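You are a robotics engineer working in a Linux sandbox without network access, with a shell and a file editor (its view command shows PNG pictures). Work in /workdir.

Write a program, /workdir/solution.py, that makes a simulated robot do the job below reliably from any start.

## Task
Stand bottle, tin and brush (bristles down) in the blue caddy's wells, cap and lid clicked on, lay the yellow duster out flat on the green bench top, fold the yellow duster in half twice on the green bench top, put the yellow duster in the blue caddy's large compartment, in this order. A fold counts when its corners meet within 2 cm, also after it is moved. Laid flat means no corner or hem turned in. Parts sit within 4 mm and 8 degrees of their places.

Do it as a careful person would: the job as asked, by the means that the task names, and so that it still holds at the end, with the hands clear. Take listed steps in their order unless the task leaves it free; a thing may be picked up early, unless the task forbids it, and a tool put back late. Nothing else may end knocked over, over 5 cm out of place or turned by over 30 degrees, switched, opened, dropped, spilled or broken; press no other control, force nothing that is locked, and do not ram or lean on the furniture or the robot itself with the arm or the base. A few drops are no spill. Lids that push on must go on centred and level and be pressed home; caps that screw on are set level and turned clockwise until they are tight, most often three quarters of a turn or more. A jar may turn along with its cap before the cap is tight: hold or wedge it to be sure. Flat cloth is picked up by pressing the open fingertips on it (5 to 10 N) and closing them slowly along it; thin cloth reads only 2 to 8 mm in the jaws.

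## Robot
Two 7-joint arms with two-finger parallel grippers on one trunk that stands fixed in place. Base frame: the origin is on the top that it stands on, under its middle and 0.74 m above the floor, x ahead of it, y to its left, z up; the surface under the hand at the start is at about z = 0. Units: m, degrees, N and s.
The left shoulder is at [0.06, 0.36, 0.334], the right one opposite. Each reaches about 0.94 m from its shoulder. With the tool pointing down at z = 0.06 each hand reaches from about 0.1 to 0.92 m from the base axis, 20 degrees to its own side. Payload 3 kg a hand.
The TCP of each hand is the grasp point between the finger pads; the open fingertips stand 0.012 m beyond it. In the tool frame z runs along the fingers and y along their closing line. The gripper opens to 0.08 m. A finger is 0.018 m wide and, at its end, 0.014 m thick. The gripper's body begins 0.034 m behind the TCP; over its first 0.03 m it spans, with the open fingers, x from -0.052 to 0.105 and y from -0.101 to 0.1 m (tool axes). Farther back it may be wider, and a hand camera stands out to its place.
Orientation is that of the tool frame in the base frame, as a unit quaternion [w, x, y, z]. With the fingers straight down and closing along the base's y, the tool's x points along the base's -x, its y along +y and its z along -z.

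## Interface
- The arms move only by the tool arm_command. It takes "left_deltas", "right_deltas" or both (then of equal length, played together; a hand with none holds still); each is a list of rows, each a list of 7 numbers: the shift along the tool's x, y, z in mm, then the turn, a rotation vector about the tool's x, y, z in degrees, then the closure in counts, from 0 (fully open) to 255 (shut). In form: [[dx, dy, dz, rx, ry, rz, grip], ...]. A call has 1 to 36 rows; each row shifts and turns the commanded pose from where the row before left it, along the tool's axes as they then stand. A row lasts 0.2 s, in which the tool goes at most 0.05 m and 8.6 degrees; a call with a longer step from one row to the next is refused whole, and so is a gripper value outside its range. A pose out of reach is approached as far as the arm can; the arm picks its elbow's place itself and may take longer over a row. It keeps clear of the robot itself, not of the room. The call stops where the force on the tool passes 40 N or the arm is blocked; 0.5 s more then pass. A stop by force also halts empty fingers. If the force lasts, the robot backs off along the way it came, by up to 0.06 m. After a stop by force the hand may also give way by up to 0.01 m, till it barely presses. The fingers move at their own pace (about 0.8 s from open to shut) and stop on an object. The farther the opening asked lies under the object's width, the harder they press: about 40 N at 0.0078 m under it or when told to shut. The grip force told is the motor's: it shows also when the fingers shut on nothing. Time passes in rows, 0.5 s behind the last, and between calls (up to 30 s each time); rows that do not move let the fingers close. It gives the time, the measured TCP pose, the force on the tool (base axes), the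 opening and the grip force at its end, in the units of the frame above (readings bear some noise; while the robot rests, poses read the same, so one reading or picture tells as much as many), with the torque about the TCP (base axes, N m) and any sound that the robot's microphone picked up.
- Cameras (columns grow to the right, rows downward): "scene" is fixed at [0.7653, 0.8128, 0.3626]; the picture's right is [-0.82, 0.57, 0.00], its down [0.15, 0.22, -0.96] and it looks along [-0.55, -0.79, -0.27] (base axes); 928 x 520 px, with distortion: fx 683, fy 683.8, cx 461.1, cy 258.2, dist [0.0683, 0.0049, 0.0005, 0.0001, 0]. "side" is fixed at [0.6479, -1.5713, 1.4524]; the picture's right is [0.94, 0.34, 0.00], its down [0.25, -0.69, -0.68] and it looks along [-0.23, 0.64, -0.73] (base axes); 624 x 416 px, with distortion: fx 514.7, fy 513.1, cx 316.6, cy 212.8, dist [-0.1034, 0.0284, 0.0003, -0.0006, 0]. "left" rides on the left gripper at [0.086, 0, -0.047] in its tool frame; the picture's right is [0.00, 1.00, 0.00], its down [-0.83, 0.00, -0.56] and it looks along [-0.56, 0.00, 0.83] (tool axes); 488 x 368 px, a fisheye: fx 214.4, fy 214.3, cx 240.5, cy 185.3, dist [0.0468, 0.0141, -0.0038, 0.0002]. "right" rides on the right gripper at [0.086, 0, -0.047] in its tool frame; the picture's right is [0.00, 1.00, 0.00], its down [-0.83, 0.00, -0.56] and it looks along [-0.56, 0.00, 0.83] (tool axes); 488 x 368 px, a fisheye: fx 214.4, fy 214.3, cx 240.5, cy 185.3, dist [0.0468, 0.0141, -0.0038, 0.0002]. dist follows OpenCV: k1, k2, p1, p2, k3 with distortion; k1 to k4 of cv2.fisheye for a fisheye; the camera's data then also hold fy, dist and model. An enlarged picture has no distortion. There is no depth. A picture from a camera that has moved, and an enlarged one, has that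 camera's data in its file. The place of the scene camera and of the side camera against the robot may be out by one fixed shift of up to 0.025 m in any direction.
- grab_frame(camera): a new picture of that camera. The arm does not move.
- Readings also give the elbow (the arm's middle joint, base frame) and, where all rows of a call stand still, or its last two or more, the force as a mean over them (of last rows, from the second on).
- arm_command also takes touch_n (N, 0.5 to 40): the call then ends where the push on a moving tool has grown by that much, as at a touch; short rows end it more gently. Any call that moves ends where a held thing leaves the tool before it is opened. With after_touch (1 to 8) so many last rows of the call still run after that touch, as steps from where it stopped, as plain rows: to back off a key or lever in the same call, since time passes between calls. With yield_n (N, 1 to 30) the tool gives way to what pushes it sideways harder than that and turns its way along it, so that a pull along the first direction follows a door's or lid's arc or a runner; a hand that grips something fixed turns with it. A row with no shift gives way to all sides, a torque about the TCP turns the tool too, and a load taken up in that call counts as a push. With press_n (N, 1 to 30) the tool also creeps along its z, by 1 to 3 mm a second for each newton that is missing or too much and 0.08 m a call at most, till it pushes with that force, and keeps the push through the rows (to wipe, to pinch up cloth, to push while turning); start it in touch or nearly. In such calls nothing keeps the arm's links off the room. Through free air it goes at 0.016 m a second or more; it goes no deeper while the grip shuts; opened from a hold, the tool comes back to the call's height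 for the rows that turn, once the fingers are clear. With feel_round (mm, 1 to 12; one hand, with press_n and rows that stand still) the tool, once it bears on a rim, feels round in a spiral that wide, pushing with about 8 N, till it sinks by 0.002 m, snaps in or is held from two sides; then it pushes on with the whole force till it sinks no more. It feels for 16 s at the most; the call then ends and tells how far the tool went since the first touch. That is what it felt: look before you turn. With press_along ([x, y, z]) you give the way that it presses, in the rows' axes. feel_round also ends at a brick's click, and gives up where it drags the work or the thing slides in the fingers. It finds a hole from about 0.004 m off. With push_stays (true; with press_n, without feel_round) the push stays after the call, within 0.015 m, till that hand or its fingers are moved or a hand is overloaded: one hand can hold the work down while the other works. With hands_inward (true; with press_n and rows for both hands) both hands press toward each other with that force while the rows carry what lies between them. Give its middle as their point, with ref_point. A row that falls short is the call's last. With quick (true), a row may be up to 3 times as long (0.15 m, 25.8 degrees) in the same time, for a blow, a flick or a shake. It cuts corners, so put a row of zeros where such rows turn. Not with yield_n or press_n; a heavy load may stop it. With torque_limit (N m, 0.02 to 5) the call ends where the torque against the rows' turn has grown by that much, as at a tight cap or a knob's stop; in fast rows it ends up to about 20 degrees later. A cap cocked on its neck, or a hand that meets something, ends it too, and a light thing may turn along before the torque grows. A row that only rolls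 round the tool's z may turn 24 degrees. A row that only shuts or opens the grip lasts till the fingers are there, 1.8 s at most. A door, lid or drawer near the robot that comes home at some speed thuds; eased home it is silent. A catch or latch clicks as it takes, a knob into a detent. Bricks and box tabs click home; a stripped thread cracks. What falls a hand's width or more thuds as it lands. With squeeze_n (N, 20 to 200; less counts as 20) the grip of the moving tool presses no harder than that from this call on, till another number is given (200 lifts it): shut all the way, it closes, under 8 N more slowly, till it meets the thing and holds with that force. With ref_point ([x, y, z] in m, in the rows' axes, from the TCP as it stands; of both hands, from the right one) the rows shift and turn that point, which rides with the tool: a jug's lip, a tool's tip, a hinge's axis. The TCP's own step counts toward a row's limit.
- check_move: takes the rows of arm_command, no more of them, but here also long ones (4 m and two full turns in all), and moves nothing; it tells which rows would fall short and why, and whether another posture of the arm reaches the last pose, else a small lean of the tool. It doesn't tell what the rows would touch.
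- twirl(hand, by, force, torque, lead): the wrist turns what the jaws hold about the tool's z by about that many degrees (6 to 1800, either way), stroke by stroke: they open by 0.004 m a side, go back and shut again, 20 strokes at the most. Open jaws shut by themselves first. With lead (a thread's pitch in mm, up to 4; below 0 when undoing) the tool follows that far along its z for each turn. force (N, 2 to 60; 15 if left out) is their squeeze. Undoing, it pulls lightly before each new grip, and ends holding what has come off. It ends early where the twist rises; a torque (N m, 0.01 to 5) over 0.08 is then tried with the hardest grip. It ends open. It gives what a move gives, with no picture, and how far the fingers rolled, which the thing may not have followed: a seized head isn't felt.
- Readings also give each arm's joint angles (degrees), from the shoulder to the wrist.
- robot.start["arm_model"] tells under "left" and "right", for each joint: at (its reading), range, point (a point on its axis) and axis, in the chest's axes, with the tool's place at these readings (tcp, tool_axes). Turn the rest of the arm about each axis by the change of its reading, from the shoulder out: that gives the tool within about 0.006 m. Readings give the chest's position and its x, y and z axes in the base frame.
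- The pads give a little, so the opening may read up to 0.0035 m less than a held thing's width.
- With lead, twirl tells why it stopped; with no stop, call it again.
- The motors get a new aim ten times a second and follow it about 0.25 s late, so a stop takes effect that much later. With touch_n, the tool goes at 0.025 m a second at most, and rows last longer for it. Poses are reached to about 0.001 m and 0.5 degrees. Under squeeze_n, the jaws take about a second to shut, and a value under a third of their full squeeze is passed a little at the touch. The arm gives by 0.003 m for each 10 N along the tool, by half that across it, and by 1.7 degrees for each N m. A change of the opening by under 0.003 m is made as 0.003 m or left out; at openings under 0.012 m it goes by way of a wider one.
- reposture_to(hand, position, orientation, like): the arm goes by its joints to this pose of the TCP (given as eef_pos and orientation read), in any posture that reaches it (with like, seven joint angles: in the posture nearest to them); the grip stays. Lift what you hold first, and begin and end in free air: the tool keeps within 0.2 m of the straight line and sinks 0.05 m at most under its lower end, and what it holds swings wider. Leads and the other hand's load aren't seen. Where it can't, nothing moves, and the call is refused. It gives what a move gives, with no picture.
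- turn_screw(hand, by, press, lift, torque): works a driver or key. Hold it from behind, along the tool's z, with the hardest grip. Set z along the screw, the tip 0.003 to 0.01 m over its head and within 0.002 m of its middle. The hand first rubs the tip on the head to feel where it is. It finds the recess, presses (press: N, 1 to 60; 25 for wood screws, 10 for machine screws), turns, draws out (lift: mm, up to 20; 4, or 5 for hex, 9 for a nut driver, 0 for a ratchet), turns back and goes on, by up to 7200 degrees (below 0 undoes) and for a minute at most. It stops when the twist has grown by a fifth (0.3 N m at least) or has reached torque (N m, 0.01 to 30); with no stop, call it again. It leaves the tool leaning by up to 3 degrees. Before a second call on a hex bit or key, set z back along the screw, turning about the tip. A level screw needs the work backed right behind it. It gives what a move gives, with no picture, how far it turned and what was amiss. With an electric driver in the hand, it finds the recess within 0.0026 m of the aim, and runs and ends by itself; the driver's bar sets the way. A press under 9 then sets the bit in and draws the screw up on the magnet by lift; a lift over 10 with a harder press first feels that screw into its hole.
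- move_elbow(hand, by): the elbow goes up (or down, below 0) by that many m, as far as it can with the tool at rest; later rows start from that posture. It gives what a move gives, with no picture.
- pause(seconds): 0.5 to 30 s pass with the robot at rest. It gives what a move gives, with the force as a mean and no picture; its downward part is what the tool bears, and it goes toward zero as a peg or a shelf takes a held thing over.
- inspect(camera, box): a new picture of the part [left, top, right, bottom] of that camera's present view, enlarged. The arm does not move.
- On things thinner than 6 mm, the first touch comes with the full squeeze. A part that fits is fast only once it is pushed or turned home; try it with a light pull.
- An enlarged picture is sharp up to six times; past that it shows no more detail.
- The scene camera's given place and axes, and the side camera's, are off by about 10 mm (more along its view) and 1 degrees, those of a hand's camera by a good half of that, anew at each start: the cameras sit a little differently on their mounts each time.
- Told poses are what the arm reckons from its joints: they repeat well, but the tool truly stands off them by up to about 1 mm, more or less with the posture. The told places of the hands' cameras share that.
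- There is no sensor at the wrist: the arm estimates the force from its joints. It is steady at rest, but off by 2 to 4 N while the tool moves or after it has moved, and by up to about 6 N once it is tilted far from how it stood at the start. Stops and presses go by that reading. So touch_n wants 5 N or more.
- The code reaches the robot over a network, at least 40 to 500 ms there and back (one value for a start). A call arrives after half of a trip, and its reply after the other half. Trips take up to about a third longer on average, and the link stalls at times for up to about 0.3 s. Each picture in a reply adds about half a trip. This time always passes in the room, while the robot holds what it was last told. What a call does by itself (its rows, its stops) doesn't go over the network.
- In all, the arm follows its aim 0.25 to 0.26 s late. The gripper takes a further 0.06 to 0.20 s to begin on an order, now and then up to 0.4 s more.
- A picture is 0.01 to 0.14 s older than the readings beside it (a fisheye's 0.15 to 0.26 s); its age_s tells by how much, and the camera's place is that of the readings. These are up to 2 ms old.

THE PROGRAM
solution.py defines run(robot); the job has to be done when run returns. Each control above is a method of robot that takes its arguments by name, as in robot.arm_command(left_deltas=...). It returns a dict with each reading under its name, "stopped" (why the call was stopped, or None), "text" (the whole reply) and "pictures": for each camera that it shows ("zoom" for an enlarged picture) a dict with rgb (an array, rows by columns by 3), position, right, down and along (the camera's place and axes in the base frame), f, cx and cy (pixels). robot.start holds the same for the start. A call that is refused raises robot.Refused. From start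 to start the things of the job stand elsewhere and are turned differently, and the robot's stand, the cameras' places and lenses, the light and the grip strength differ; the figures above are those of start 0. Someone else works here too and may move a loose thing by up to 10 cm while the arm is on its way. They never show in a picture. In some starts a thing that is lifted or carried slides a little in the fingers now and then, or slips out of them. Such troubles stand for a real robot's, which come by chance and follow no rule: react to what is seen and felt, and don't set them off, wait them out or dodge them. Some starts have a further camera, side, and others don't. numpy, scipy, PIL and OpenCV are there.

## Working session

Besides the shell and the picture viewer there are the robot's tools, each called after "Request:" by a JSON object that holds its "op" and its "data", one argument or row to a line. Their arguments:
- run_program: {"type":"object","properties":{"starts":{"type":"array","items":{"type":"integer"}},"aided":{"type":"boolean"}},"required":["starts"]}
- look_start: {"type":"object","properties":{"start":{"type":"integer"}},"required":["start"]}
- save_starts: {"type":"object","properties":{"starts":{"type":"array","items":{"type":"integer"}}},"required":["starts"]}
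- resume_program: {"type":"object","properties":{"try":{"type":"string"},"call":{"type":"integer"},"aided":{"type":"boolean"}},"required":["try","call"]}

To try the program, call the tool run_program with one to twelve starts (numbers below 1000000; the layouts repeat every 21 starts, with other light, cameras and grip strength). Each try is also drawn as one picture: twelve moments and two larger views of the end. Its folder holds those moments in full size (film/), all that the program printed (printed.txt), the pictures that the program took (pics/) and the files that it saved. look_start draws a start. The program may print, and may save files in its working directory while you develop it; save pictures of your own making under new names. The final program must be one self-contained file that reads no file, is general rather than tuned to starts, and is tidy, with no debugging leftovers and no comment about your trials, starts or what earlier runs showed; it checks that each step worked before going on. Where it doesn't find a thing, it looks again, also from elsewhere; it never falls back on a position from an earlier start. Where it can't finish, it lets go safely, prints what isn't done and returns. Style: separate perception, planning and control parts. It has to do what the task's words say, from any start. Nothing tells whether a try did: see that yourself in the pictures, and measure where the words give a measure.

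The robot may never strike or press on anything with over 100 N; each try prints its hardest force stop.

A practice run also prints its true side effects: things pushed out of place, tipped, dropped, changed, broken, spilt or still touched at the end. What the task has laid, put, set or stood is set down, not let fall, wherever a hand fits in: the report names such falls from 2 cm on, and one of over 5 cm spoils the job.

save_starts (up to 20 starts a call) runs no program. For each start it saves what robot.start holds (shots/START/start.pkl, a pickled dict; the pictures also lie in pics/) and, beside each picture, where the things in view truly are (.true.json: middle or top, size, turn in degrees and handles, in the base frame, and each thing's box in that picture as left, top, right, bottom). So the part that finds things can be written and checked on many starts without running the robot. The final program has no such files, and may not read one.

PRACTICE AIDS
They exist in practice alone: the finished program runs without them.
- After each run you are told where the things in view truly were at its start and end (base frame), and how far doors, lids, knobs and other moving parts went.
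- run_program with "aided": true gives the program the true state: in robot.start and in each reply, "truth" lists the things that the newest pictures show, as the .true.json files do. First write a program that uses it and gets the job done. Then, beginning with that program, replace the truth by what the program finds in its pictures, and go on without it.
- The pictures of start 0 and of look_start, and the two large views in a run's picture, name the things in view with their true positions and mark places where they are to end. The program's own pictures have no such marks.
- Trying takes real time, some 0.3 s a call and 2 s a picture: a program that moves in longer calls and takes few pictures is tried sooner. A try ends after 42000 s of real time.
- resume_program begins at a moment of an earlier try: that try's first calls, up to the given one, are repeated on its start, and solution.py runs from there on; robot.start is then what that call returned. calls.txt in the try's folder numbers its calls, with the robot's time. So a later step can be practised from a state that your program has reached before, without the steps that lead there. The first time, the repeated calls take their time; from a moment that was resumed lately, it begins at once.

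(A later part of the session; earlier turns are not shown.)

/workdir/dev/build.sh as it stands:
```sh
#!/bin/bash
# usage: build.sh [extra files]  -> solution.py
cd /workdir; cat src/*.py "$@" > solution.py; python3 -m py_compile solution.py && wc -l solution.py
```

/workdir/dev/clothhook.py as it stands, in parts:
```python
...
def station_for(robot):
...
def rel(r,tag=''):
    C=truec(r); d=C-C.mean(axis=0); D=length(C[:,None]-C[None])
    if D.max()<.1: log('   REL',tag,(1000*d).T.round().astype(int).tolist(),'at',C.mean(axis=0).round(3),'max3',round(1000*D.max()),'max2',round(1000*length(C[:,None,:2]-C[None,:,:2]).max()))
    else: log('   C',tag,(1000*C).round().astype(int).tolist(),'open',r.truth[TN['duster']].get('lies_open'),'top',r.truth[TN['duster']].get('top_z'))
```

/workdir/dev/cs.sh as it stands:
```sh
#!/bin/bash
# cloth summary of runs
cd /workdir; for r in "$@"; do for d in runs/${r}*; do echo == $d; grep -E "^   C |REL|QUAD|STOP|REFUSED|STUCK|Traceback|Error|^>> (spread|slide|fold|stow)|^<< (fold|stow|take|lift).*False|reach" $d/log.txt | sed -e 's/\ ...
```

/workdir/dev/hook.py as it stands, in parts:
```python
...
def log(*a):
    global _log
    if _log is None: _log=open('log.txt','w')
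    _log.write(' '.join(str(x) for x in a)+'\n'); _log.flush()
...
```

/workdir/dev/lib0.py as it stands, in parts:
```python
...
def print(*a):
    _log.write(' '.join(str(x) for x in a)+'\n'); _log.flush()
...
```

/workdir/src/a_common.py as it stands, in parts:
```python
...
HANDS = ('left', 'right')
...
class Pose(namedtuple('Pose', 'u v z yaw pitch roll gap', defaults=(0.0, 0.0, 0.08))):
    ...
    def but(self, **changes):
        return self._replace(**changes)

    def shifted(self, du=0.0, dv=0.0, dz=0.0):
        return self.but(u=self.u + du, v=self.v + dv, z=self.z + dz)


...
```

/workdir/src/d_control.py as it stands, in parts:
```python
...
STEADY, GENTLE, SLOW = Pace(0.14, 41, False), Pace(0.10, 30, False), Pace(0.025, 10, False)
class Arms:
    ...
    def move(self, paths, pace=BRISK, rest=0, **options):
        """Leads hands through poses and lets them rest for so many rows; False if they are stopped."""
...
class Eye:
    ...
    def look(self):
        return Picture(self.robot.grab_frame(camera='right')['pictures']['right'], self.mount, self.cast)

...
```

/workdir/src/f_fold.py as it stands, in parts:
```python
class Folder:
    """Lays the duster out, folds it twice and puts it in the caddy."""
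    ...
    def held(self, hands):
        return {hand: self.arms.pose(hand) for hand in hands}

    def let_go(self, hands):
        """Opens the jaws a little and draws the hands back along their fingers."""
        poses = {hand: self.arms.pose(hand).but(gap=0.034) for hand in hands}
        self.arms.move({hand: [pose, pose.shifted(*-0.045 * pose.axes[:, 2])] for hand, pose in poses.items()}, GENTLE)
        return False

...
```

```bash
cd /workdir; ls runs/076_start4/pics/*zoom.png | tail -14; cat dev/mont.py; grep -n "" runs/076_start4/log.txt | sed -n '/>> spread/,$p' | grep -v "  T " | cut -c1-170 | head -60
```

```text
runs/076_start4/pics/165_zoom.png
runs/076_start4/pics/169_zoom.png
runs/076_start4/pics/182_zoom.png
runs/076_start4/pics/188_zoom.png
runs/076_start4/pics/204_zoom.png
runs/076_start4/pics/210_zoom.png
runs/076_start4/pics/223_zoom.png
runs/076_start4/pics/229_zoom.png
runs/076_start4/pics/234_zoom.png
runs/076_start4/pics/247_zoom.png
runs/076_start4/pics/252_zoom.png
runs/076_start4/pics/262_zoom.png
runs/076_start4/pics/269_zoom.png
runs/076_start4/pics/282_zoom.png
import sys,cv2,numpy as np
def mont(files,out,h=480,cols=3,label=True):
    ims=[]
    for f in files:
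        im=cv2.imread(f) if isinstance(f,str) else f
        im=cv2.resize(im,(int(im.shape[1]*h/im.shape[0]),h),interpolation=cv2.INTER_AREA if im.shape[0]>h else cv2.INTER_CUBIC)
        if label and isinstance(f,str): cv2.putText(im,f.split('/')[-1][:-4],(3,14),0,0.5,(0,0,255),1)
        ims.append(im)
    rows=[np.hstack(ims[i:i+cols]) for i in range(0,len(ims),cols)]
    W=max(r.shape[1] for r in rows)
    cv2.imwrite(out,np.vstack([np.pad(r,((0,0),(0,W-r.shape[1]),(0,0))) for r in rows]))
if __name__=='__main__':
    mont(sys.argv[4:],sys.argv[1],int(sys.argv[2]),int(sys.argv[3]))
384:>> spread (., ([0.3197 0.395 ], 90, ((0.2900, 0.3300), (0.2800, 0.2850), (0.2350, 0.2250), (0.1000, 0.0800), (0.0370, 0.0250), (0.0000, 0.0165)), 0), 0)
385:  #162 check ok
386:>> take (., {right:(0.3299, 0.1636, 0.0174, 107.2991, 10, 0.0000, 0.0500), left:(0.3239, 0.3024, 0.0174, -121.2332, -10, 0.0000, 0.0500)})
387:  #163 t233.8 w976 l [0.3251 0.3026 0.0621] [-121.1  -10.1   -0.2] F [ 3. -1.  0.] gap 0.0499 gf 0 q [   6   33   35  125  -18   35 -113]
388:  #163 t233.8 w976 r [0.3299 0.1631 0.0596] [107.3  10.   -0. ] F [ 0. -3. -0.] gap 0.0499 gf 0 q [ 65  13 -22 153   4  25 -23]
389:  #164 grab_frame
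390:   = duster_is_gone [] False
391:  #165 t235.4 w983 l [0.3246 0.3019 0.0175] [-121.1  -10.1   -0.2] F [ 2. -2.  0.] gap 0.0499 gf 0 q [  10   39   31  123  -22   31 -111]
392:  #165 t235.4 w983 r [0.3292 0.1642 0.017 ] [107.3  10.   -0. ] F [2. 0. 0.] gap 0.0499 gf 0 q [ 61  21 -17 151  10  18 -27]
394:  #166 t239.4 w1013 l [0.3243 0.3017 0.0153] [-120.9   -9.6   -0.1] F [0. 0. 7.] gap 0.0141 gf 0 q [  10   39   30  123  -22   30 -110]
395:  #166 t239.4 w1013 r [0.3295 0.1638 0.0138] [107.4   9.7   0. ] F [-4. -3.  7.] gap 0.0145 gf 0 q [ 61  22 -16 151  10  17 -27]
397:  #167 t240.8 w1026 l [0.3243 0.3012 0.0154] [-120.9  -10.1   -0. ] F [ 0. -1.  4.] gap 0.0033 gf 20 q [  10   39   30  123  -22   31 -111]
398:  #167 t240.8 w1026 r [0.3302 0.1635 0.0139] [107.4   9.8  -0. ] F [-1. -0.  3.] gap 0.002 gf 20 q [ 61  22 -16 151  10  17 -27]
400:<< take  True
401:  #168 t246.1 w1076 l [0.1925 0.1056 0.3285] [-0.5  5.   0.1] F [2. 1. 0.] gap 0.0031 gf 20 q [ -3 -36  64 132  34  75  -3]
402:  #168 t246.1 w1076 r [0.4441 0.1049 0.3288] [179.6   0.3  -0.2] F [-1. -0. -1.] gap 0.002 gf 20 q [ 67 -48 -41 151 -31  71 -87]
404:  #169 t250.5 w1119 l [0.1945 0.3956 0.0168] [ 0.4  4.8 -0. ] F [ 1. -1.  1.] gap 0.0031 gf 20 q [-91 -37 134 142  60  30 -55]
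405:  #169 t250.5 w1119 r [0.442  0.3963 0.017 ] [-179.7   -0.3    0. ] F [ 1.  0. -1.] gap 0.002 gf 20 q [  65   50  -34  105   44   39 -131]
407:  #170 t252.4 w1131 l [0.1984 0.3961 0.0614] [ 0.5  4.8 -0.2] F [ 0.  1. -2.] gap 0.0341 gf 0 q [-83 -31 123 144  51  34 -48]
408:  #170 t252.4 w1131 r [0.4423 0.3958 0.0627] [-179.6   -0.1   -0. ] F [ 2.  1. -2.] gap 0.0341 gf 0 q [  67   44  -37  107   40   42 -129]
410:<< spread  True
411:  #171 t256.0 w1140 l [0.1006 0.5406 0.2198] [-35.3  -0.2   0. ] F [ 2. -0.  0.] gap 0.0801 gf 0 q [-110   35  114  152  -41   52  -43]
412:  #171 t256.0 w1140 r [0.2126 0.295  0.3268] [134.9  20.   -0.1] F [ 1. -0.  0.] gap 0.0801 gf 0 q [133  26 -84 111  12  82 -47]
413:  #172 t260.2 w1150 swing l [0.1001 0.54   0.2198] [-35.   -0.   -0.2] F [ 2.  1. -0.] gap 0.0801 gf 0 q [  2 -16   5 155   2  41 -74]
414:  #173 t262.9 w1157 swing r [0.212  0.294  0.3271] [135.   20.    0.2] F [-0. -1. -2.] gap 0.0801 gf 0 q [ 78   5 -21 112  -9  81 -30]
415:  #174 grab_frame
416:  #175 inspect
417:   C  [[454, 420, 1], [452, 145, 1], [157, 147, 2], [189, 411, 19]] open 0.92 top 0.022
418:   QUAD [[0.158, 0.146], [0.451, 0.147], [0.45, 0.42], [0.184, 0.409]] sides [292. 274. 266. 265.] dent 16 skew 27
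419:>> slide (., {left:((0.1836, 0.1700, 0.0167, -17.7917, 5, 0, 0.0000), [-0.     -0.0495]), right:((0.4256, 0.1712, 0.0179, 71.4285, 15, 0, 0.0000), [-0.     -0.0495])}
420:  #176 t265.8 w1166 l [0.1829 0.169  0.0614] [-17.7   5.4  -0.1] F [2. 1. 1.] gap 0.0 gf 15 q [ 26  18  32 148 -24  24  18]
421:  #176 t265.8 w1166 r [0.4259 0.1703 0.0596] [71.2 15.1 -0.1] F [ 0. -0. -1.] gap 0.0 gf 14 q [ 57  18 -28 144  16  36 -11]
422:  #177 t267.5 w1176 l [0.1853 0.1702 0.0149] [-17.7   4.6   0.2] F [ 2. -1.  2.] gap 0.0 gf 16 q [ 33  26  23 145 -34  18  25]
423:  #177 t267.5 w1176 r [0.4254 0.1725 0.0163] [71.2 15.1 -0.1] F [ 1. -0. -0.] gap 0.0 gf 14 q [ 55  26 -24 142  23  32 -16]
424:     STOP stopped in row 5 (left hand): the force on the tool passed its limit at 40 N (the readings are from 
426:<< slide  None
427:  #178 t270.0 w1185 l [0.0998 0.5403 0.2194] [-35.    0.    0.2] F [ 2. -1.  0.] gap 0.0799 gf 0 q [ -1 -16   8 155   4  42 -76]
428:  #178 t270.0 w1185 r [0.2647 0.3256 0.3263] [133.5  19.9   0.2] F [-1. -0. -0.] gap 0.0801 gf 0 q [ 70   9 -19 107  -9  81 -34]
429:  #179 grab_frame
430:  #180 inspect
431:   C  [[455, 421, 1], [452, 144, 1], [158, 146, 2], [189, 411, 19]] open 0.92 top 0.022
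432:   QUAD [[0.16, 0.144], [0.45, 0.144], [0.45, 0.421], [0.185, 0.411]] sides [290. 277. 265. 268.] dent 19 skew 25
433:>> spread (., ([0.3197 0.125 ], -90, ((0.2900, 0.3300), (0.2800, 0.2850), (0.2350, 0.2250), (0.1000, 0.0800), (0.0370, 0.0250), (0.0000, 0.0165)), 0), 0)
434:  #181 check ok
435:>> take (., {right:(0.4100, 0.1560, 0.0179, 179.8963, -15, 0.0000, 0.0500), left:(0.1998, 0.1564, 0.0167, -0.1037, 5, 0.0000, 0.0500)})
436:  #182 t273.3 w1197 l [0.2006 0.1566 0.0598] [-0.3  5.1 -0.2] F [1. 0. 1.] gap 0.0497 gf 0 q [ 24  21  35 144 -26  26  37]
437:  #182 t273.3 w1197 r [0.4097 0.1551 0.06  ] [179.8 -15.2  -0.2] F [1. 1. 1.] gap 0.0499 gf 0 q [  69   16  -39  150   53   32 -153]
438:  #183 grab_frame
439:   = duster_is_gone [] False
440:  #184 t274.9 w1203 l [0.1994 0.1561 0.0163] [0.1 4.9 0.1] F [2. 0. 1.] gap 0.0497 gf 0 q [ 30  28  27 142 -34  20  43]
441:  #184 t274.9 w1203 r [0.4101 0.1564 0.0181] [-179.9  -14.8   -0.1] F [-0. -1.  0.] gap 0.0499 gf 0 q [  65   26  -33  147   65   32 -162]
442:  #185 t278.0 w1227 l [0.1996 0.1572 0.0142] [ 0.4  4.8 -0. ] F [1. 1. 9.] gap 0.0139 gf 0 q [ 30  28  26 142 -35  20  43]
443:  #185 t278.0 w1227 r [0.4096 0.1576 0.0155] [-179.8  -14.9    0.3] F [1. 1. 7.] gap 0.0145 gf 0 q [  64   26  -32  146   66   31 -164]
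445:  #186 t279.4 w1238 l [0.2    0.157  0.0143] [0.3 4.8 0. ] F [ 1. -1.  5.] gap 0.0024 gf 20 q [ 30  28  26 142 -35  20  43]
446:  #186 t279.4 w1238 r [0.4095 0.1572 0.0157] [-179.9  -14.6    0.1] F [2. 0. 5.] gap 0.0024 gf 20 q [  65   26  -32  146   66   31 -163]
448:<< take  True
449:  #187 t283.1 w1271 l [0.214  0.4153 0.3286] [-0.3  4.9  0.1] F [ 1. -0. -1.] gap 0.0024 gf 20 q [  2 -17  26 135   7  66 -21]
450:  #187 t283.1 w1271 r [0.4272 0.4144 0.3277] [-179.9  -15.3    0. ] F [-1. -3. -1.] gap 0.0024 gf 20 q [  67   25  -45   93   32   78 -121]
452:  #188 t287.4 w1314 l [0.2136 0.124  0.0164] [0.2 5.  0.1] F [2. 1. 1.] gap 0.0024 gf 20 q [ 34  30  27 138 -32  23  44]
453:  #188 t287.4 w1314 r [0.4253 0.1242 0.0169] [179.6 -15.2  -0.3] F [ 2.  0. -2.] gap 0.0024 gf 20 q [  63   24  -34  150   66   31 -167]
```

```bash
cd /workdir; P=runs/076_start4/pics; python3 dev/mont.py my/m.png 620 3 $P/182_zoom.png $P/188_zoom.png $P/204_zoom.png $P/223_zoom.png $P/229_zoom.png $P/234_zoom.png $P/247_zoom.png $P/252_zoom.png $P/262_zoom.png; python3 -c "
import cv2;print(cv2.imread('$P/229_zoom.png').shape)"
```

```text
(488, 488, 3)
```

View /workdir/my/m.png

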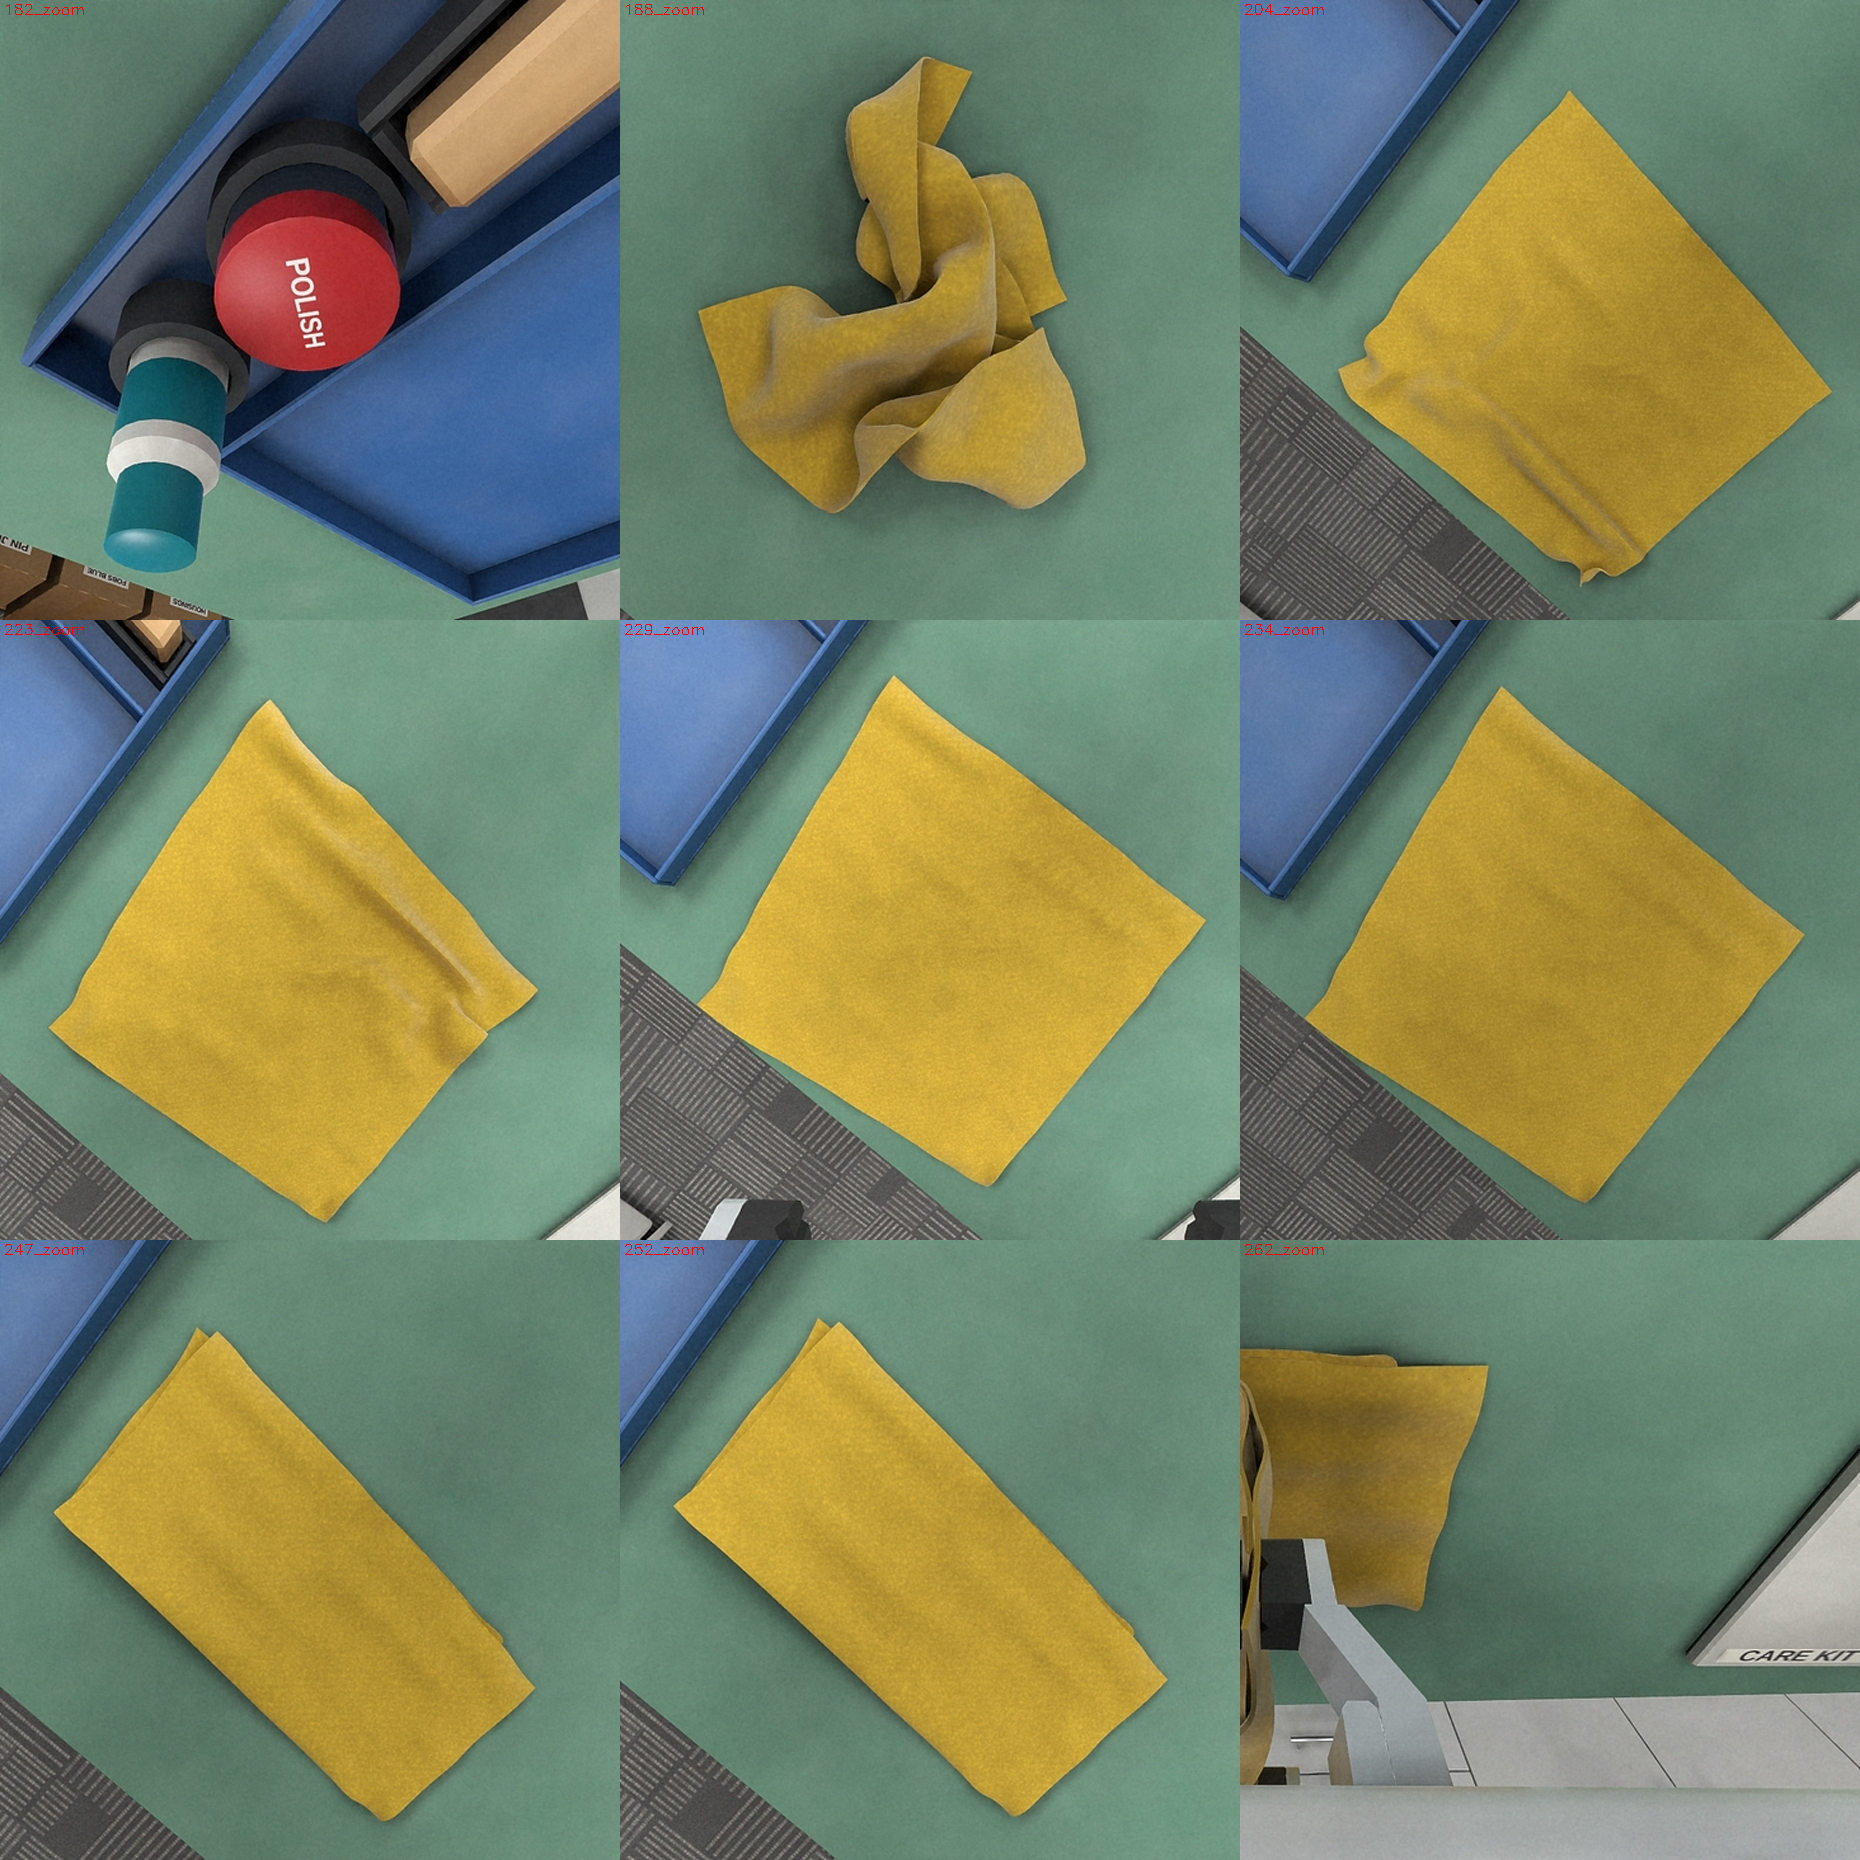

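```bash
cd /workdir; sed -n '/>> fold_once/,/>> fold_again/p' runs/076_start4/log.txt | cut -c1-190; ls -d runs/06* runs/07*; ls my/station*
```

```text
>> fold_once (., ([[0.1894 0.118 ] [0.4785 0.1573] [0.4392 0.4465] [0.152  0.4032]], [0.2917 0.2919 0.2905 0.2876], 0.0045))
>> take (., {right:(0.4380, 0.2959, 0.0160, 188.1627, 0, 0.0000, 0.0400), left:(0.1915, 0.2606, 0.0174, 8.1627, 10, 0.0000, 0.0400)})
  #203 t310.4 w1409 l [0.1918 0.2592 0.0607] [ 8.  10.1  0.2] F [2. 0. 1.] gap 0.0396 gf 0 q [  1  21  43 147 -25  30  30]
  #203 t310.4 w1409 r [0.4376 0.2956 0.0591] [-171.8   -0.1   -0.1] F [ 0. -1. -1.] gap 0.0398 gf 0 q [  41   26  -11  131   11   24 -122]
  #204 grab_frame
   = duster_is_gone [] False
  #205 t312.0 w1416 l [0.1911 0.2609 0.0173] [ 8.  10.1  0.2] F [ 2. -2.  1.] gap 0.0396 gf 0 q [  8  28  34 144 -34  26  36]
  #205 t312.0 w1416 r [0.4379 0.2958 0.0159] [-171.8   -0.1   -0.1] F [0. 1. 1.] gap 0.0398 gf 0 q [  39   32   -8  129   13   20 -123]
  #206 t314.7 w1437 l [0.1909 0.2609 0.0154] [ 8.1 10.1 -0. ] F [ 2. -1.  4.] gap 0.0141 gf 0 q [  9  28  33 144 -35  26  37]
  #206 t314.7 w1437 r [0.4381 0.2969 0.0147] [-171.8   -0.2    0.2] F [ 1. -0.  1.] gap 0.0136 gf 0 q [  38   32   -7  129   13   19 -123]
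     STOP stopped in row 7 (left hand): the force on the tool passed its limit at 40 N (the readings are from 
      T duster [[0.449, 0.436, 0.001], [0.482, 0.17, 0.001], [0.189, 0.125, 0.001], [0.156, 0.396, 0.001]] open 0.93 0.014
  #207 t316.1 w1448 l [0.1911 0.2611 0.0162] [ 8.1 10.1 -0. ] F [ 2. -1.  1.] gap 0.0022 gf 20 q [  9  28  33 144 -35  26  36]
  #207 t316.1 w1448 r [0.4381 0.2968 0.0149] [-171.8   -0.2    0.2] F [ 1. -0. -0.] gap 0.0029 gf 4 q [  38   32   -7  129   13   19 -123]
      T duster [[0.448, 0.431, 0.001], [0.479, 0.172, 0.001], [0.184, 0.134, 0.002], [0.16, 0.371, 0.001]] open 0.86 0.015
<< take  True
  #208 t319.7 w1478 l [0.193  0.1387 0.1751] [-0.3  9.9 25.2] F [ 3.  1. -0.] gap 0.0022 gf 20 q [ -2  -1  61 145  39  47 -18]
  #208 t319.7 w1478 r [0.446  0.1382 0.175 ] [179.9  -0.3 -24.6] F [-0.  0. -1.] gap 0.0029 gf 4 q [  40    0  -15  142   -9   62 -104]
      T duster [[0.473, 0.127, 0.031], [0.463, 0.118, 0.031], [0.167, 0.132, 0.042], [0.183, 0.144, 0.034]] open 0.11 0.175
  #209 t323.3 w1509 l [0.1923 0.3294 0.0275] [ 0.2 10.1 24.9] F [ 2. -1.  1.] gap 0.0022 gf 20 q [ -6  28  36 143   9  31 -26]
  #209 t323.3 w1509 r [0.4458 0.3282 0.0258] [-179.8   -0.1  -25.3] F [-1. -1. -0.] gap 0.0029 gf 4 q [  41   43  -10  102    2   61 -105]
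      T duster [[0.472, 0.197, 0.004], [0.462, 0.19, 0.002], [0.165, 0.202, 0.001], [0.206, 0.224, 0.001]] open 0.49 0.026
  #210 t325.4 w1525 l [0.2005 0.3477 0.0678] [ 0.2 10.1 24.9] F [ 2. -1. -1.] gap 0.0343 gf 0 q [ -9  22  39 142  12  38 -28]
  #210 t325.4 w1525 r [0.4454 0.3478 0.0673] [-179.8   -0.1  -25.3] F [ 0. -1. -1.] gap 0.0339 gf 0 q [  42   41  -12   98    2   66 -105]
      T duster [[0.472, 0.197, 0.004], [0.462, 0.19, 0.002], [0.165, 0.202, 0.001], [0.206, 0.224, 0.001]] open 0.51 0.013
<< fold_once  True
>> fold_again (.)
runs/060_start12
runs/060_start13
runs/061_start12
runs/061_start13
runs/062_start13
runs/063_start10
runs/064_start10
runs/065_start10
runs/066_start10
runs/067_start10
runs/068_start14
runs/068_start15
runs/069_start10
runs/070_start10
runs/071_start10
runs/072_start16
runs/072_start17
runs/073_start3
runs/073_start4
runs/074_start18
runs/074_start19
runs/075_start18
runs/075_start19
runs/076_start20
runs/076_start4
my/station10.pkl
my/station11.pkl
my/station12.pkl
my/station13.pkl
my/station14.pkl
my/station15.pkl
my/station16.pkl
my/station17.pkl
my/station18.pkl
my/station19.pkl
my/station20.pkl
my/station3.pkl
my/station4.pkl
my/station5.pkl
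my/station6.pkl
my/station8.pkl
my/station9.pkl
```

```bash
cd /workdir; cat > dev/x34.py <<'EOF'
def run(robot):
    "resumed at a fold-1 hang: lay along PROFILE, step by step"
    try:
        r,st=station_for(robot); f=Folder(st); A=f.arms
        h=f.held(HANDS)
        for way,z in PROFILE:
            A.move({k:p.shifted(0,way).but(z=z,gap=0.) for k,p in h.items()},GENTLE); rel(r,(way,z))
        f.let_go(HANDS); rel(r,'end'); q=f.look(.004); log('   QUAD',(1000*q.sides).round(),round(1000*q.dent))
    except Exception: log(traceback.format_exc()); print('crash')
EOF
echo "PROFILE=((.02,.145),(.06,.138),(.11,.125),(.145,.105),(.18,.07),(.205,.035),(.225,.027))" > dev/p.py
bash dev/build.sh dev/hook.py dev/clothhook.py dev/p.py dev/x34.py
```

```text
1728 solution.py
```

Request:
{"op": "resume_program", "data": {
  "try": "076_start4",
  "call": 208,
  "aided": true
}}

```text
start 4: the program ran to its end; ended at 335 s after 12 calls; force stops 2, the hardest at 40 N; side effects: none; picture: runs/077_start4/film.png
truly, at the start (base frame, m): spray bottle middle [0.025, 0.18, 0.051], turned 133.0 degrees; polish tin middle [0.111, 0.212, 0.025], turned 133.0 degrees; grille brush middle [0.219, 0.311, 0.025], turned 133.0 degrees; teal cap middle [0.081, 0.135, 0.02], turned 133.0 degrees; red lid middle [0.17, 0.267, 0.014], turned 133.0 degrees; yellow duster middle [0.354, -0.015, 0.019], its own corners [[0.332, -0.123, 0.001], [0.287, -0.022, 0.001], [0.302, -0.011, 0.013], [0.46, -0.025, 0.001]], 25% lying open; green bench top top [0.248, -0.177, 0.0], turned 135.0 degrees; blue caddy's large compartment top [0.636, -0.24, 0.004], turned 135.0 degrees; blue caddy middle [0.608, -0.269, 0.013], turned 135.0 degrees
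truly, at the end (base frame, m): spray bottle middle [0.59, -0.396, 0.047], turned 137.0 degrees; polish tin middle [0.546, -0.352, 0.021], turned 2.0 degrees; grille brush middle [0.491, -0.299, 0.021], turned 136.0 degrees; teal cap middle [0.59, -0.396, 0.084], turned 147.0 degrees; red lid middle [0.546, -0.352, 0.037], turned 11.0 degrees; yellow duster middle [0.438, -0.015, 0.003], its own corners [[0.497, -0.171, 0.001], [0.486, -0.167, 0.001], [0.285, 0.05, 0.007], [0.291, 0.038, 0.008]], 52% lying open; green bench top top [0.248, -0.177, 0.0], turned 135.0 degrees; blue caddy's large compartment top [0.637, -0.241, 0.004], turned 135.0 degrees; care kit board middle [0.133, 0.233, 0.004], turned 133.0 degrees
```

```bash
cd /workdir; ls -d runs/077*; grep -E "^   C |QUAD|STOP|Error" runs/077*/log.txt | cut -c1-150
```

```text
runs/077_start4
   C (0.02, 0.145) [[470, 164, 2], [462, 147, 1], [167, 157, 12], [184, 171, 5]] open 0.11 top 0.144
   C (0.06, 0.138) [[472, 163, 1], [462, 149, 1], [166, 168, 8], [179, 175, 2]] open 0.16 top 0.138
   C (0.11, 0.125) [[472, 188, 2], [461, 182, 1], [166, 204, 3], [178, 202, 2]] open 0.21 top 0.125
   C (0.145, 0.105) [[471, 204, 1], [460, 199, 1], [165, 216, 4], [178, 212, 5]] open 0.29 top 0.106
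   C (0.18, 0.07) [[471, 208, 1], [460, 202, 1], [165, 220, 6], [178, 215, 7]] open 0.39 top 0.07
   C (0.205, 0.035) [[472, 214, 1], [462, 209, 1], [165, 222, 7], [179, 217, 8]] open 0.48 top 0.035
   C (0.225, 0.027) [[472, 231, 1], [462, 226, 1], [165, 238, 7], [178, 232, 8]] open 0.5 top 0.027
   C end [[472, 231, 1], [462, 226, 1], [166, 237, 7], [179, 233, 8]] open 0.52 top 0.013
   QUAD [305. 140. 296. 135.] 8
```

```bash
cd /workdir; bash dev/cs.sh 072 071 | grep -E "==|REL|fold_again" -A1 | grep -E "==|REL|  C " ; sed -n '/>> fold_again/,$p' runs/076_start4/log.txt | cut -c1-175 | tail -62
```

```text
== runs/072_start16
   C  [[322, 148, 1], [218, 187, 1], [221, 206, 13], [343, 308, 1]] open 0.25 top 0.068
   C  [[468, 197, 1], [464, 192, 2], [169, 194, 6], [173, 200, 4]] open 0.51 top 0.015
   REL  [[1, -5, 1, 3], [3, 0, -4, 1], [3, 2, -1, -3]] at [0.171 0.197 0.004] max3 10 max2 9
   REL  [[9, -5, -3, 0], [0, 3, -2, -1], [1, 3, -1, -3]] at [0.535 0.231 0.01 ] max3 15 max2 14
== runs/072_start17
   C  [[322, 148, 1], [218, 187, 1], [221, 206, 13], [343, 308, 1]] open 0.25 top 0.068
   C  [[471, 197, 1], [465, 194, 2], [171, 195, 6], [177, 194, 5]] open 0.53 top 0.009
   REL  [[1, -3, -2, 4], [0, -2, 2, 0], [6, 6, -5, -6]] at [0.167 0.193 0.007] max3 14 max2 7
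   REL  [[5, -2, -3, 1], [-1, 1, 1, -1], [7, 6, -6, -6]] at [0.534 0.236 0.014] max3 14 max2 8
== runs/071_start10
   REL  [[3, -3, -3, 3], [-3, -1, 4, 1], [7, 1, -4, -4]] at [0.162 0.194 0.006] max3 14 max2 9
   REL shut [[3, -4, -2, 3], [-2, -1, 3, 0], [7, 1, -4, -4]] at [0.167 0.192 0.006] max3 14 max2 8
   REL s [[4, -4, -2, 2], [-1, 2, 2, -2], [7, 1, -4, -4]] at [0.327 0.233 0.006] max3 13 max2 8
   REL s [[5, -3, -2, 0], [-2, 3, 1, -2], [4, 5, -1, -9]] at [0.514 0.241 0.036] max3 15 max2 9
   REL s [[5, -5, -2, 2], [-2, 3, 1, -2], [8, 1, -5, -5]] at [0.531 0.238 0.011] max3 15 max2 10
   REL  [[6, -4, -3, 1], [-2, 2, 2, -2], [9, 1, -5, -5]] at [0.532 0.237 0.011] max3 17 max2 10
     STOP stopped in row 1 (right hand): the held thing left the tool; the commanded pose is now the measured 
      T duster [[0.439, 0.199, 0.001], [0.441, 0.196, 0.031], [0.17, 0.204, 0.001], [0.209, 0.226, 0.001]] open 0.46 0.031
  #224 t345.8 w1609 r [0.4371 0.21   0.0156] [89.5  4.9 -2.4] F [ 0. -0. -1.] gap 0.004 gf 2 q [ 21  25   5 142  -4  19 -15]
      T duster [[0.438, 0.199, 0.001], [0.44, 0.195, 0.031], [0.17, 0.204, 0.001], [0.209, 0.226, 0.001]] open 0.46 0.031
<< take  True
   = strip_end [] [[0.1659 0.2161] [0.1698 0.3283]]
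>> lift_end (., {left:(0.4383, 0.3226, 0.0147, -90.4080, -4.7864, 2.8310, 0.0035), right:(0.4371, 0.2100, 0.0156, 89.5041, 4.8579, -2.3604, 0.0000)}, {left:((0.4335, 0.3227, 0
  #225 t347.5 w1621 l [0.4116 0.3231 0.0598] [-90.5  -4.7   2.4] F [ 2. -1.  0.] gap 0.0084 gf 12 q [  9  44  34 106 -29  42 -77]
  #225 t347.5 w1621 r [0.4103 0.211  0.06  ] [89.5  4.9 -2.4] F [-0. -1. -0.] gap 0.004 gf 2 q [ 22  17   7 145  -3  24 -13]
      T duster [[0.411, 0.199, 0.046], [0.412, 0.196, 0.075], [0.17, 0.204, 0.001], [0.209, 0.226, 0.001]] open 0.42 0.075
  #226 grab_frame
   = cloth_lies_at [] False
  #227 t350.0 w1645 l [0.2683 0.3267 0.0946] [-91.3  -5.2   0.7] F [ 2. -0.  0.] gap 0.0084 gf 11 q [ -7  22  44 139 -22  28 -81]
  #227 t350.0 w1645 r [0.2647 0.2143 0.0949] [88.3  4.7 -0.6] F [-1.  0. -0.] gap 0.004 gf 2 q [ 34  10  14 148  -3  27   8]
      T duster [[0.265, 0.203, 0.081], [0.266, 0.199, 0.11], [0.17, 0.204, 0.001], [0.209, 0.226, 0.001]] open 0.26 0.11
<< lift_end  True
  #228 inspect
   = strip_end [] [[0.1698 0.221 ] [0.1716 0.333 ]]
  #229 t352.0 w1663 l [0.2036 0.3331 0.025 ] [-90.8  -4.4   0.3] F [2. 0. 1.] gap 0.0084 gf 11 q [  1  26  29 148 -36  14 -72]
  #229 t352.0 w1663 r [0.2027 0.2205 0.0249] [89.1  5.  -0.1] F [-0. -0.  1.] gap 0.0042 gf 2 q [ 43  24  11 143 -11  19  21]
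      T duster [[0.204, 0.209, 0.012], [0.204, 0.206, 0.04], [0.171, 0.202, 0.004], [0.209, 0.225, 0.001]] open 0.25 0.04
  #230 t357.7 w1701 l [0.179  0.3331 0.0598] [-90.9  -4.3   0.1] F [ 3.  1. -0.] gap 0.0 gf 15 q [-10  18  41 155 -29  15 -78]
  #230 t357.7 w1701 r [0.178  0.2198 0.0597] [89.1  5.   0.2] F [ 0.  2. -0.] gap 0.0 gf 16 q [ 44  18  14 143  -9  24  22]
      T duster [[0.173, 0.208, 0.013], [0.167, 0.204, 0.005], [0.17, 0.202, 0.001], [0.209, 0.225, 0.001]] open 0.25 0.018
<< fold_again  True
>> stow (.)
  #231 t360.6 w1708 l [0.1001 0.5405 0.2195] [-35.    0.    0.2] F [ 2. -1.  1.] gap 0.0801 gf 0 q [-110   35  114  152  -41   52  -43]
  #231 t360.6 w1708 r [0.2751 0.3132 0.3271] [132.5  20.    0. ] F [ 1. -1. -3.] gap 0.0796 gf 0 q [ 36   6  17 110 -13  81 -31]
  #232 t364.9 w1717 swing l [0.1001 0.5398 0.2201] [-34.8   0.   -0. ] F [ 3. -0.  1.] gap 0.0801 gf 0 q [  2 -16   5 155   2  41 -74]
  #233 grab_frame
  #234 inspect
   REL  [[-7, -13, -9, 30], [-2, -6, -8, 15], [8, 0, -4, -4]] at [0.18  0.209 0.005] max3 48 max2 47
   QUAD [[0.169, 0.203], [0.316, 0.198], [0.313, 0.346], [0.169, 0.345]] sides [147. 148. 144. 142.] dent 7 skew -4
  #235 grab_frame
   = track_caddy [] None
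   = track_caddy [] None
   = in_compartment [] False
>> take (., {right:(0.3038, 0.3121, 0.0210, 91.1577, 0, -2.7000, 0.0380)}, 8)
  #236 t368.1 w1728 r [0.304  0.3118 0.0593] [91.   0.4 -2.6] F [-0. -1. -1.] gap 0.0383 gf 0 q [ 35  25   8 131  -2  24  -2]
  #237 grab_frame
   = duster_is_gone [] False
  #238 t369.6 w1735 r [0.3031 0.312  0.0214] [91.1 -0.1 -2.8] F [-0. -1. -1.] gap 0.0383 gf 0 q [ 36  31   7 130  -3  19  -1]
  #239 t371.7 w1752 r [0.2922 0.3139 0.0151] [91.2 -0.6 -3. ] F [ 4.  0. 10.] gap 0.0167 gf 4 q [ 37  32   7 130  -3  18   0]
      T duster [[0.175, 0.209, 0.013], [0.17, 0.206, 0.005], [0.174, 0.204, 0.001], [0.212, 0.226, 0.001]] open 0.25 0.023
  #240 t373.1 w1765 r [0.2906 0.3138 0.0153] [91.2 -0.5 -2.9] F [4. 1. 8.] gap 0.0123 gf 10 q [ 37  32   7 130  -3  18   0]
      T duster [[0.175, 0.209, 0.013], [0.17, 0.205, 0.005], [0.174, 0.202, 0.001], [0.212, 0.226, 0.001]] open 0.24 0.021
<< take  True
  #241 t379.4 w1832 r [0.6789 0.3095 0.033 ] [ 91.4   5.  -15. ] F [ 1. -2.  1.] gap 0.0114 gf 8 q [  0  48   8  90   2  56 -42]
      T duster [[0.545, 0.235, 0.02], [0.527, 0.24, 0.012], [0.529, 0.235, 0.009], [0.539, 0.226, 0.008]] open 0.25 0.036
  #242 t381.1 w1844 r [0.6905 0.314  0.0758] [ 91.3   5.3 -14.8] F [ 0. -1. -2.] gap 0.0343 gf 0 q [  0  46   8  88   2  61 -42]
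      T duster [[0.545, 0.235, 0.02], [0.528, 0.24, 0.012], [0.529, 0.235, 0.009], [0.539, 0.226, 0.008]] open 0.27 0.023
  #243 t383.0 w1848 l [0.0998 0.5402 0.22  ] [-35.2   0.    0.2] F [1. 0. 2.] gap 0.0801 gf 0 q [  2 -16   5 155   2  42 -75]
  #243 t383.0 w1848 r [0.6078 0.3416 0.3271] [101.2  20.    0. ] F [ 1. -1. -0.] gap 0.0801 gf 0 q [ 13  27   8  81 -15  90 -33]
  #244 t384.4 w1852 swing r [0.6066 0.3423 0.3267] [101.7  20.   -0.1] F [-0.  0. -2.] gap 0.0801 gf 0 q [ 31  27 -14  81  -6  88 -39]
  #245 grab_frame
  #246 inspect
   REL  [[10, -7, -6, 4], [1, 6, 1, -8], [8, 0, -3, -4]] at [0.535 0.234 0.012] max3 20 max2 17
   QUAD [[0.531, 0.235], [0.68, 0.199], [0.706, 0.337], [0.567, 0.369]] sides [154. 141. 142. 139.] dent 8 skew -1
  #247 grab_frame
   = track_caddy [] (0.6217, 0.2386, 0.0000, 0.7235, 0.0000, 0.0000)
   = in_compartment [] True
<< stow  True
```

```bash
cd /workdir; P=runs/076_start4/pics; for s in 16 17; do ls runs/072_start$s/pics/*zoom.png | tail -4; done; python3 dev/mont.py my/m.png 620 3 $P/269_zoom.png $P/282_zoom.png $(ls runs/072_start16/pics/*zoom.png | tail -4)
```

```text
runs/072_start16/pics/080_zoom.png
runs/072_start16/pics/082_zoom.png
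runs/072_start16/pics/096_zoom.png
runs/072_start16/pics/099_zoom.png
runs/072_start17/pics/098_zoom.png
runs/072_start17/pics/101_zoom.png
runs/072_start17/pics/113_zoom.png
runs/072_start17/pics/115_zoom.png
```

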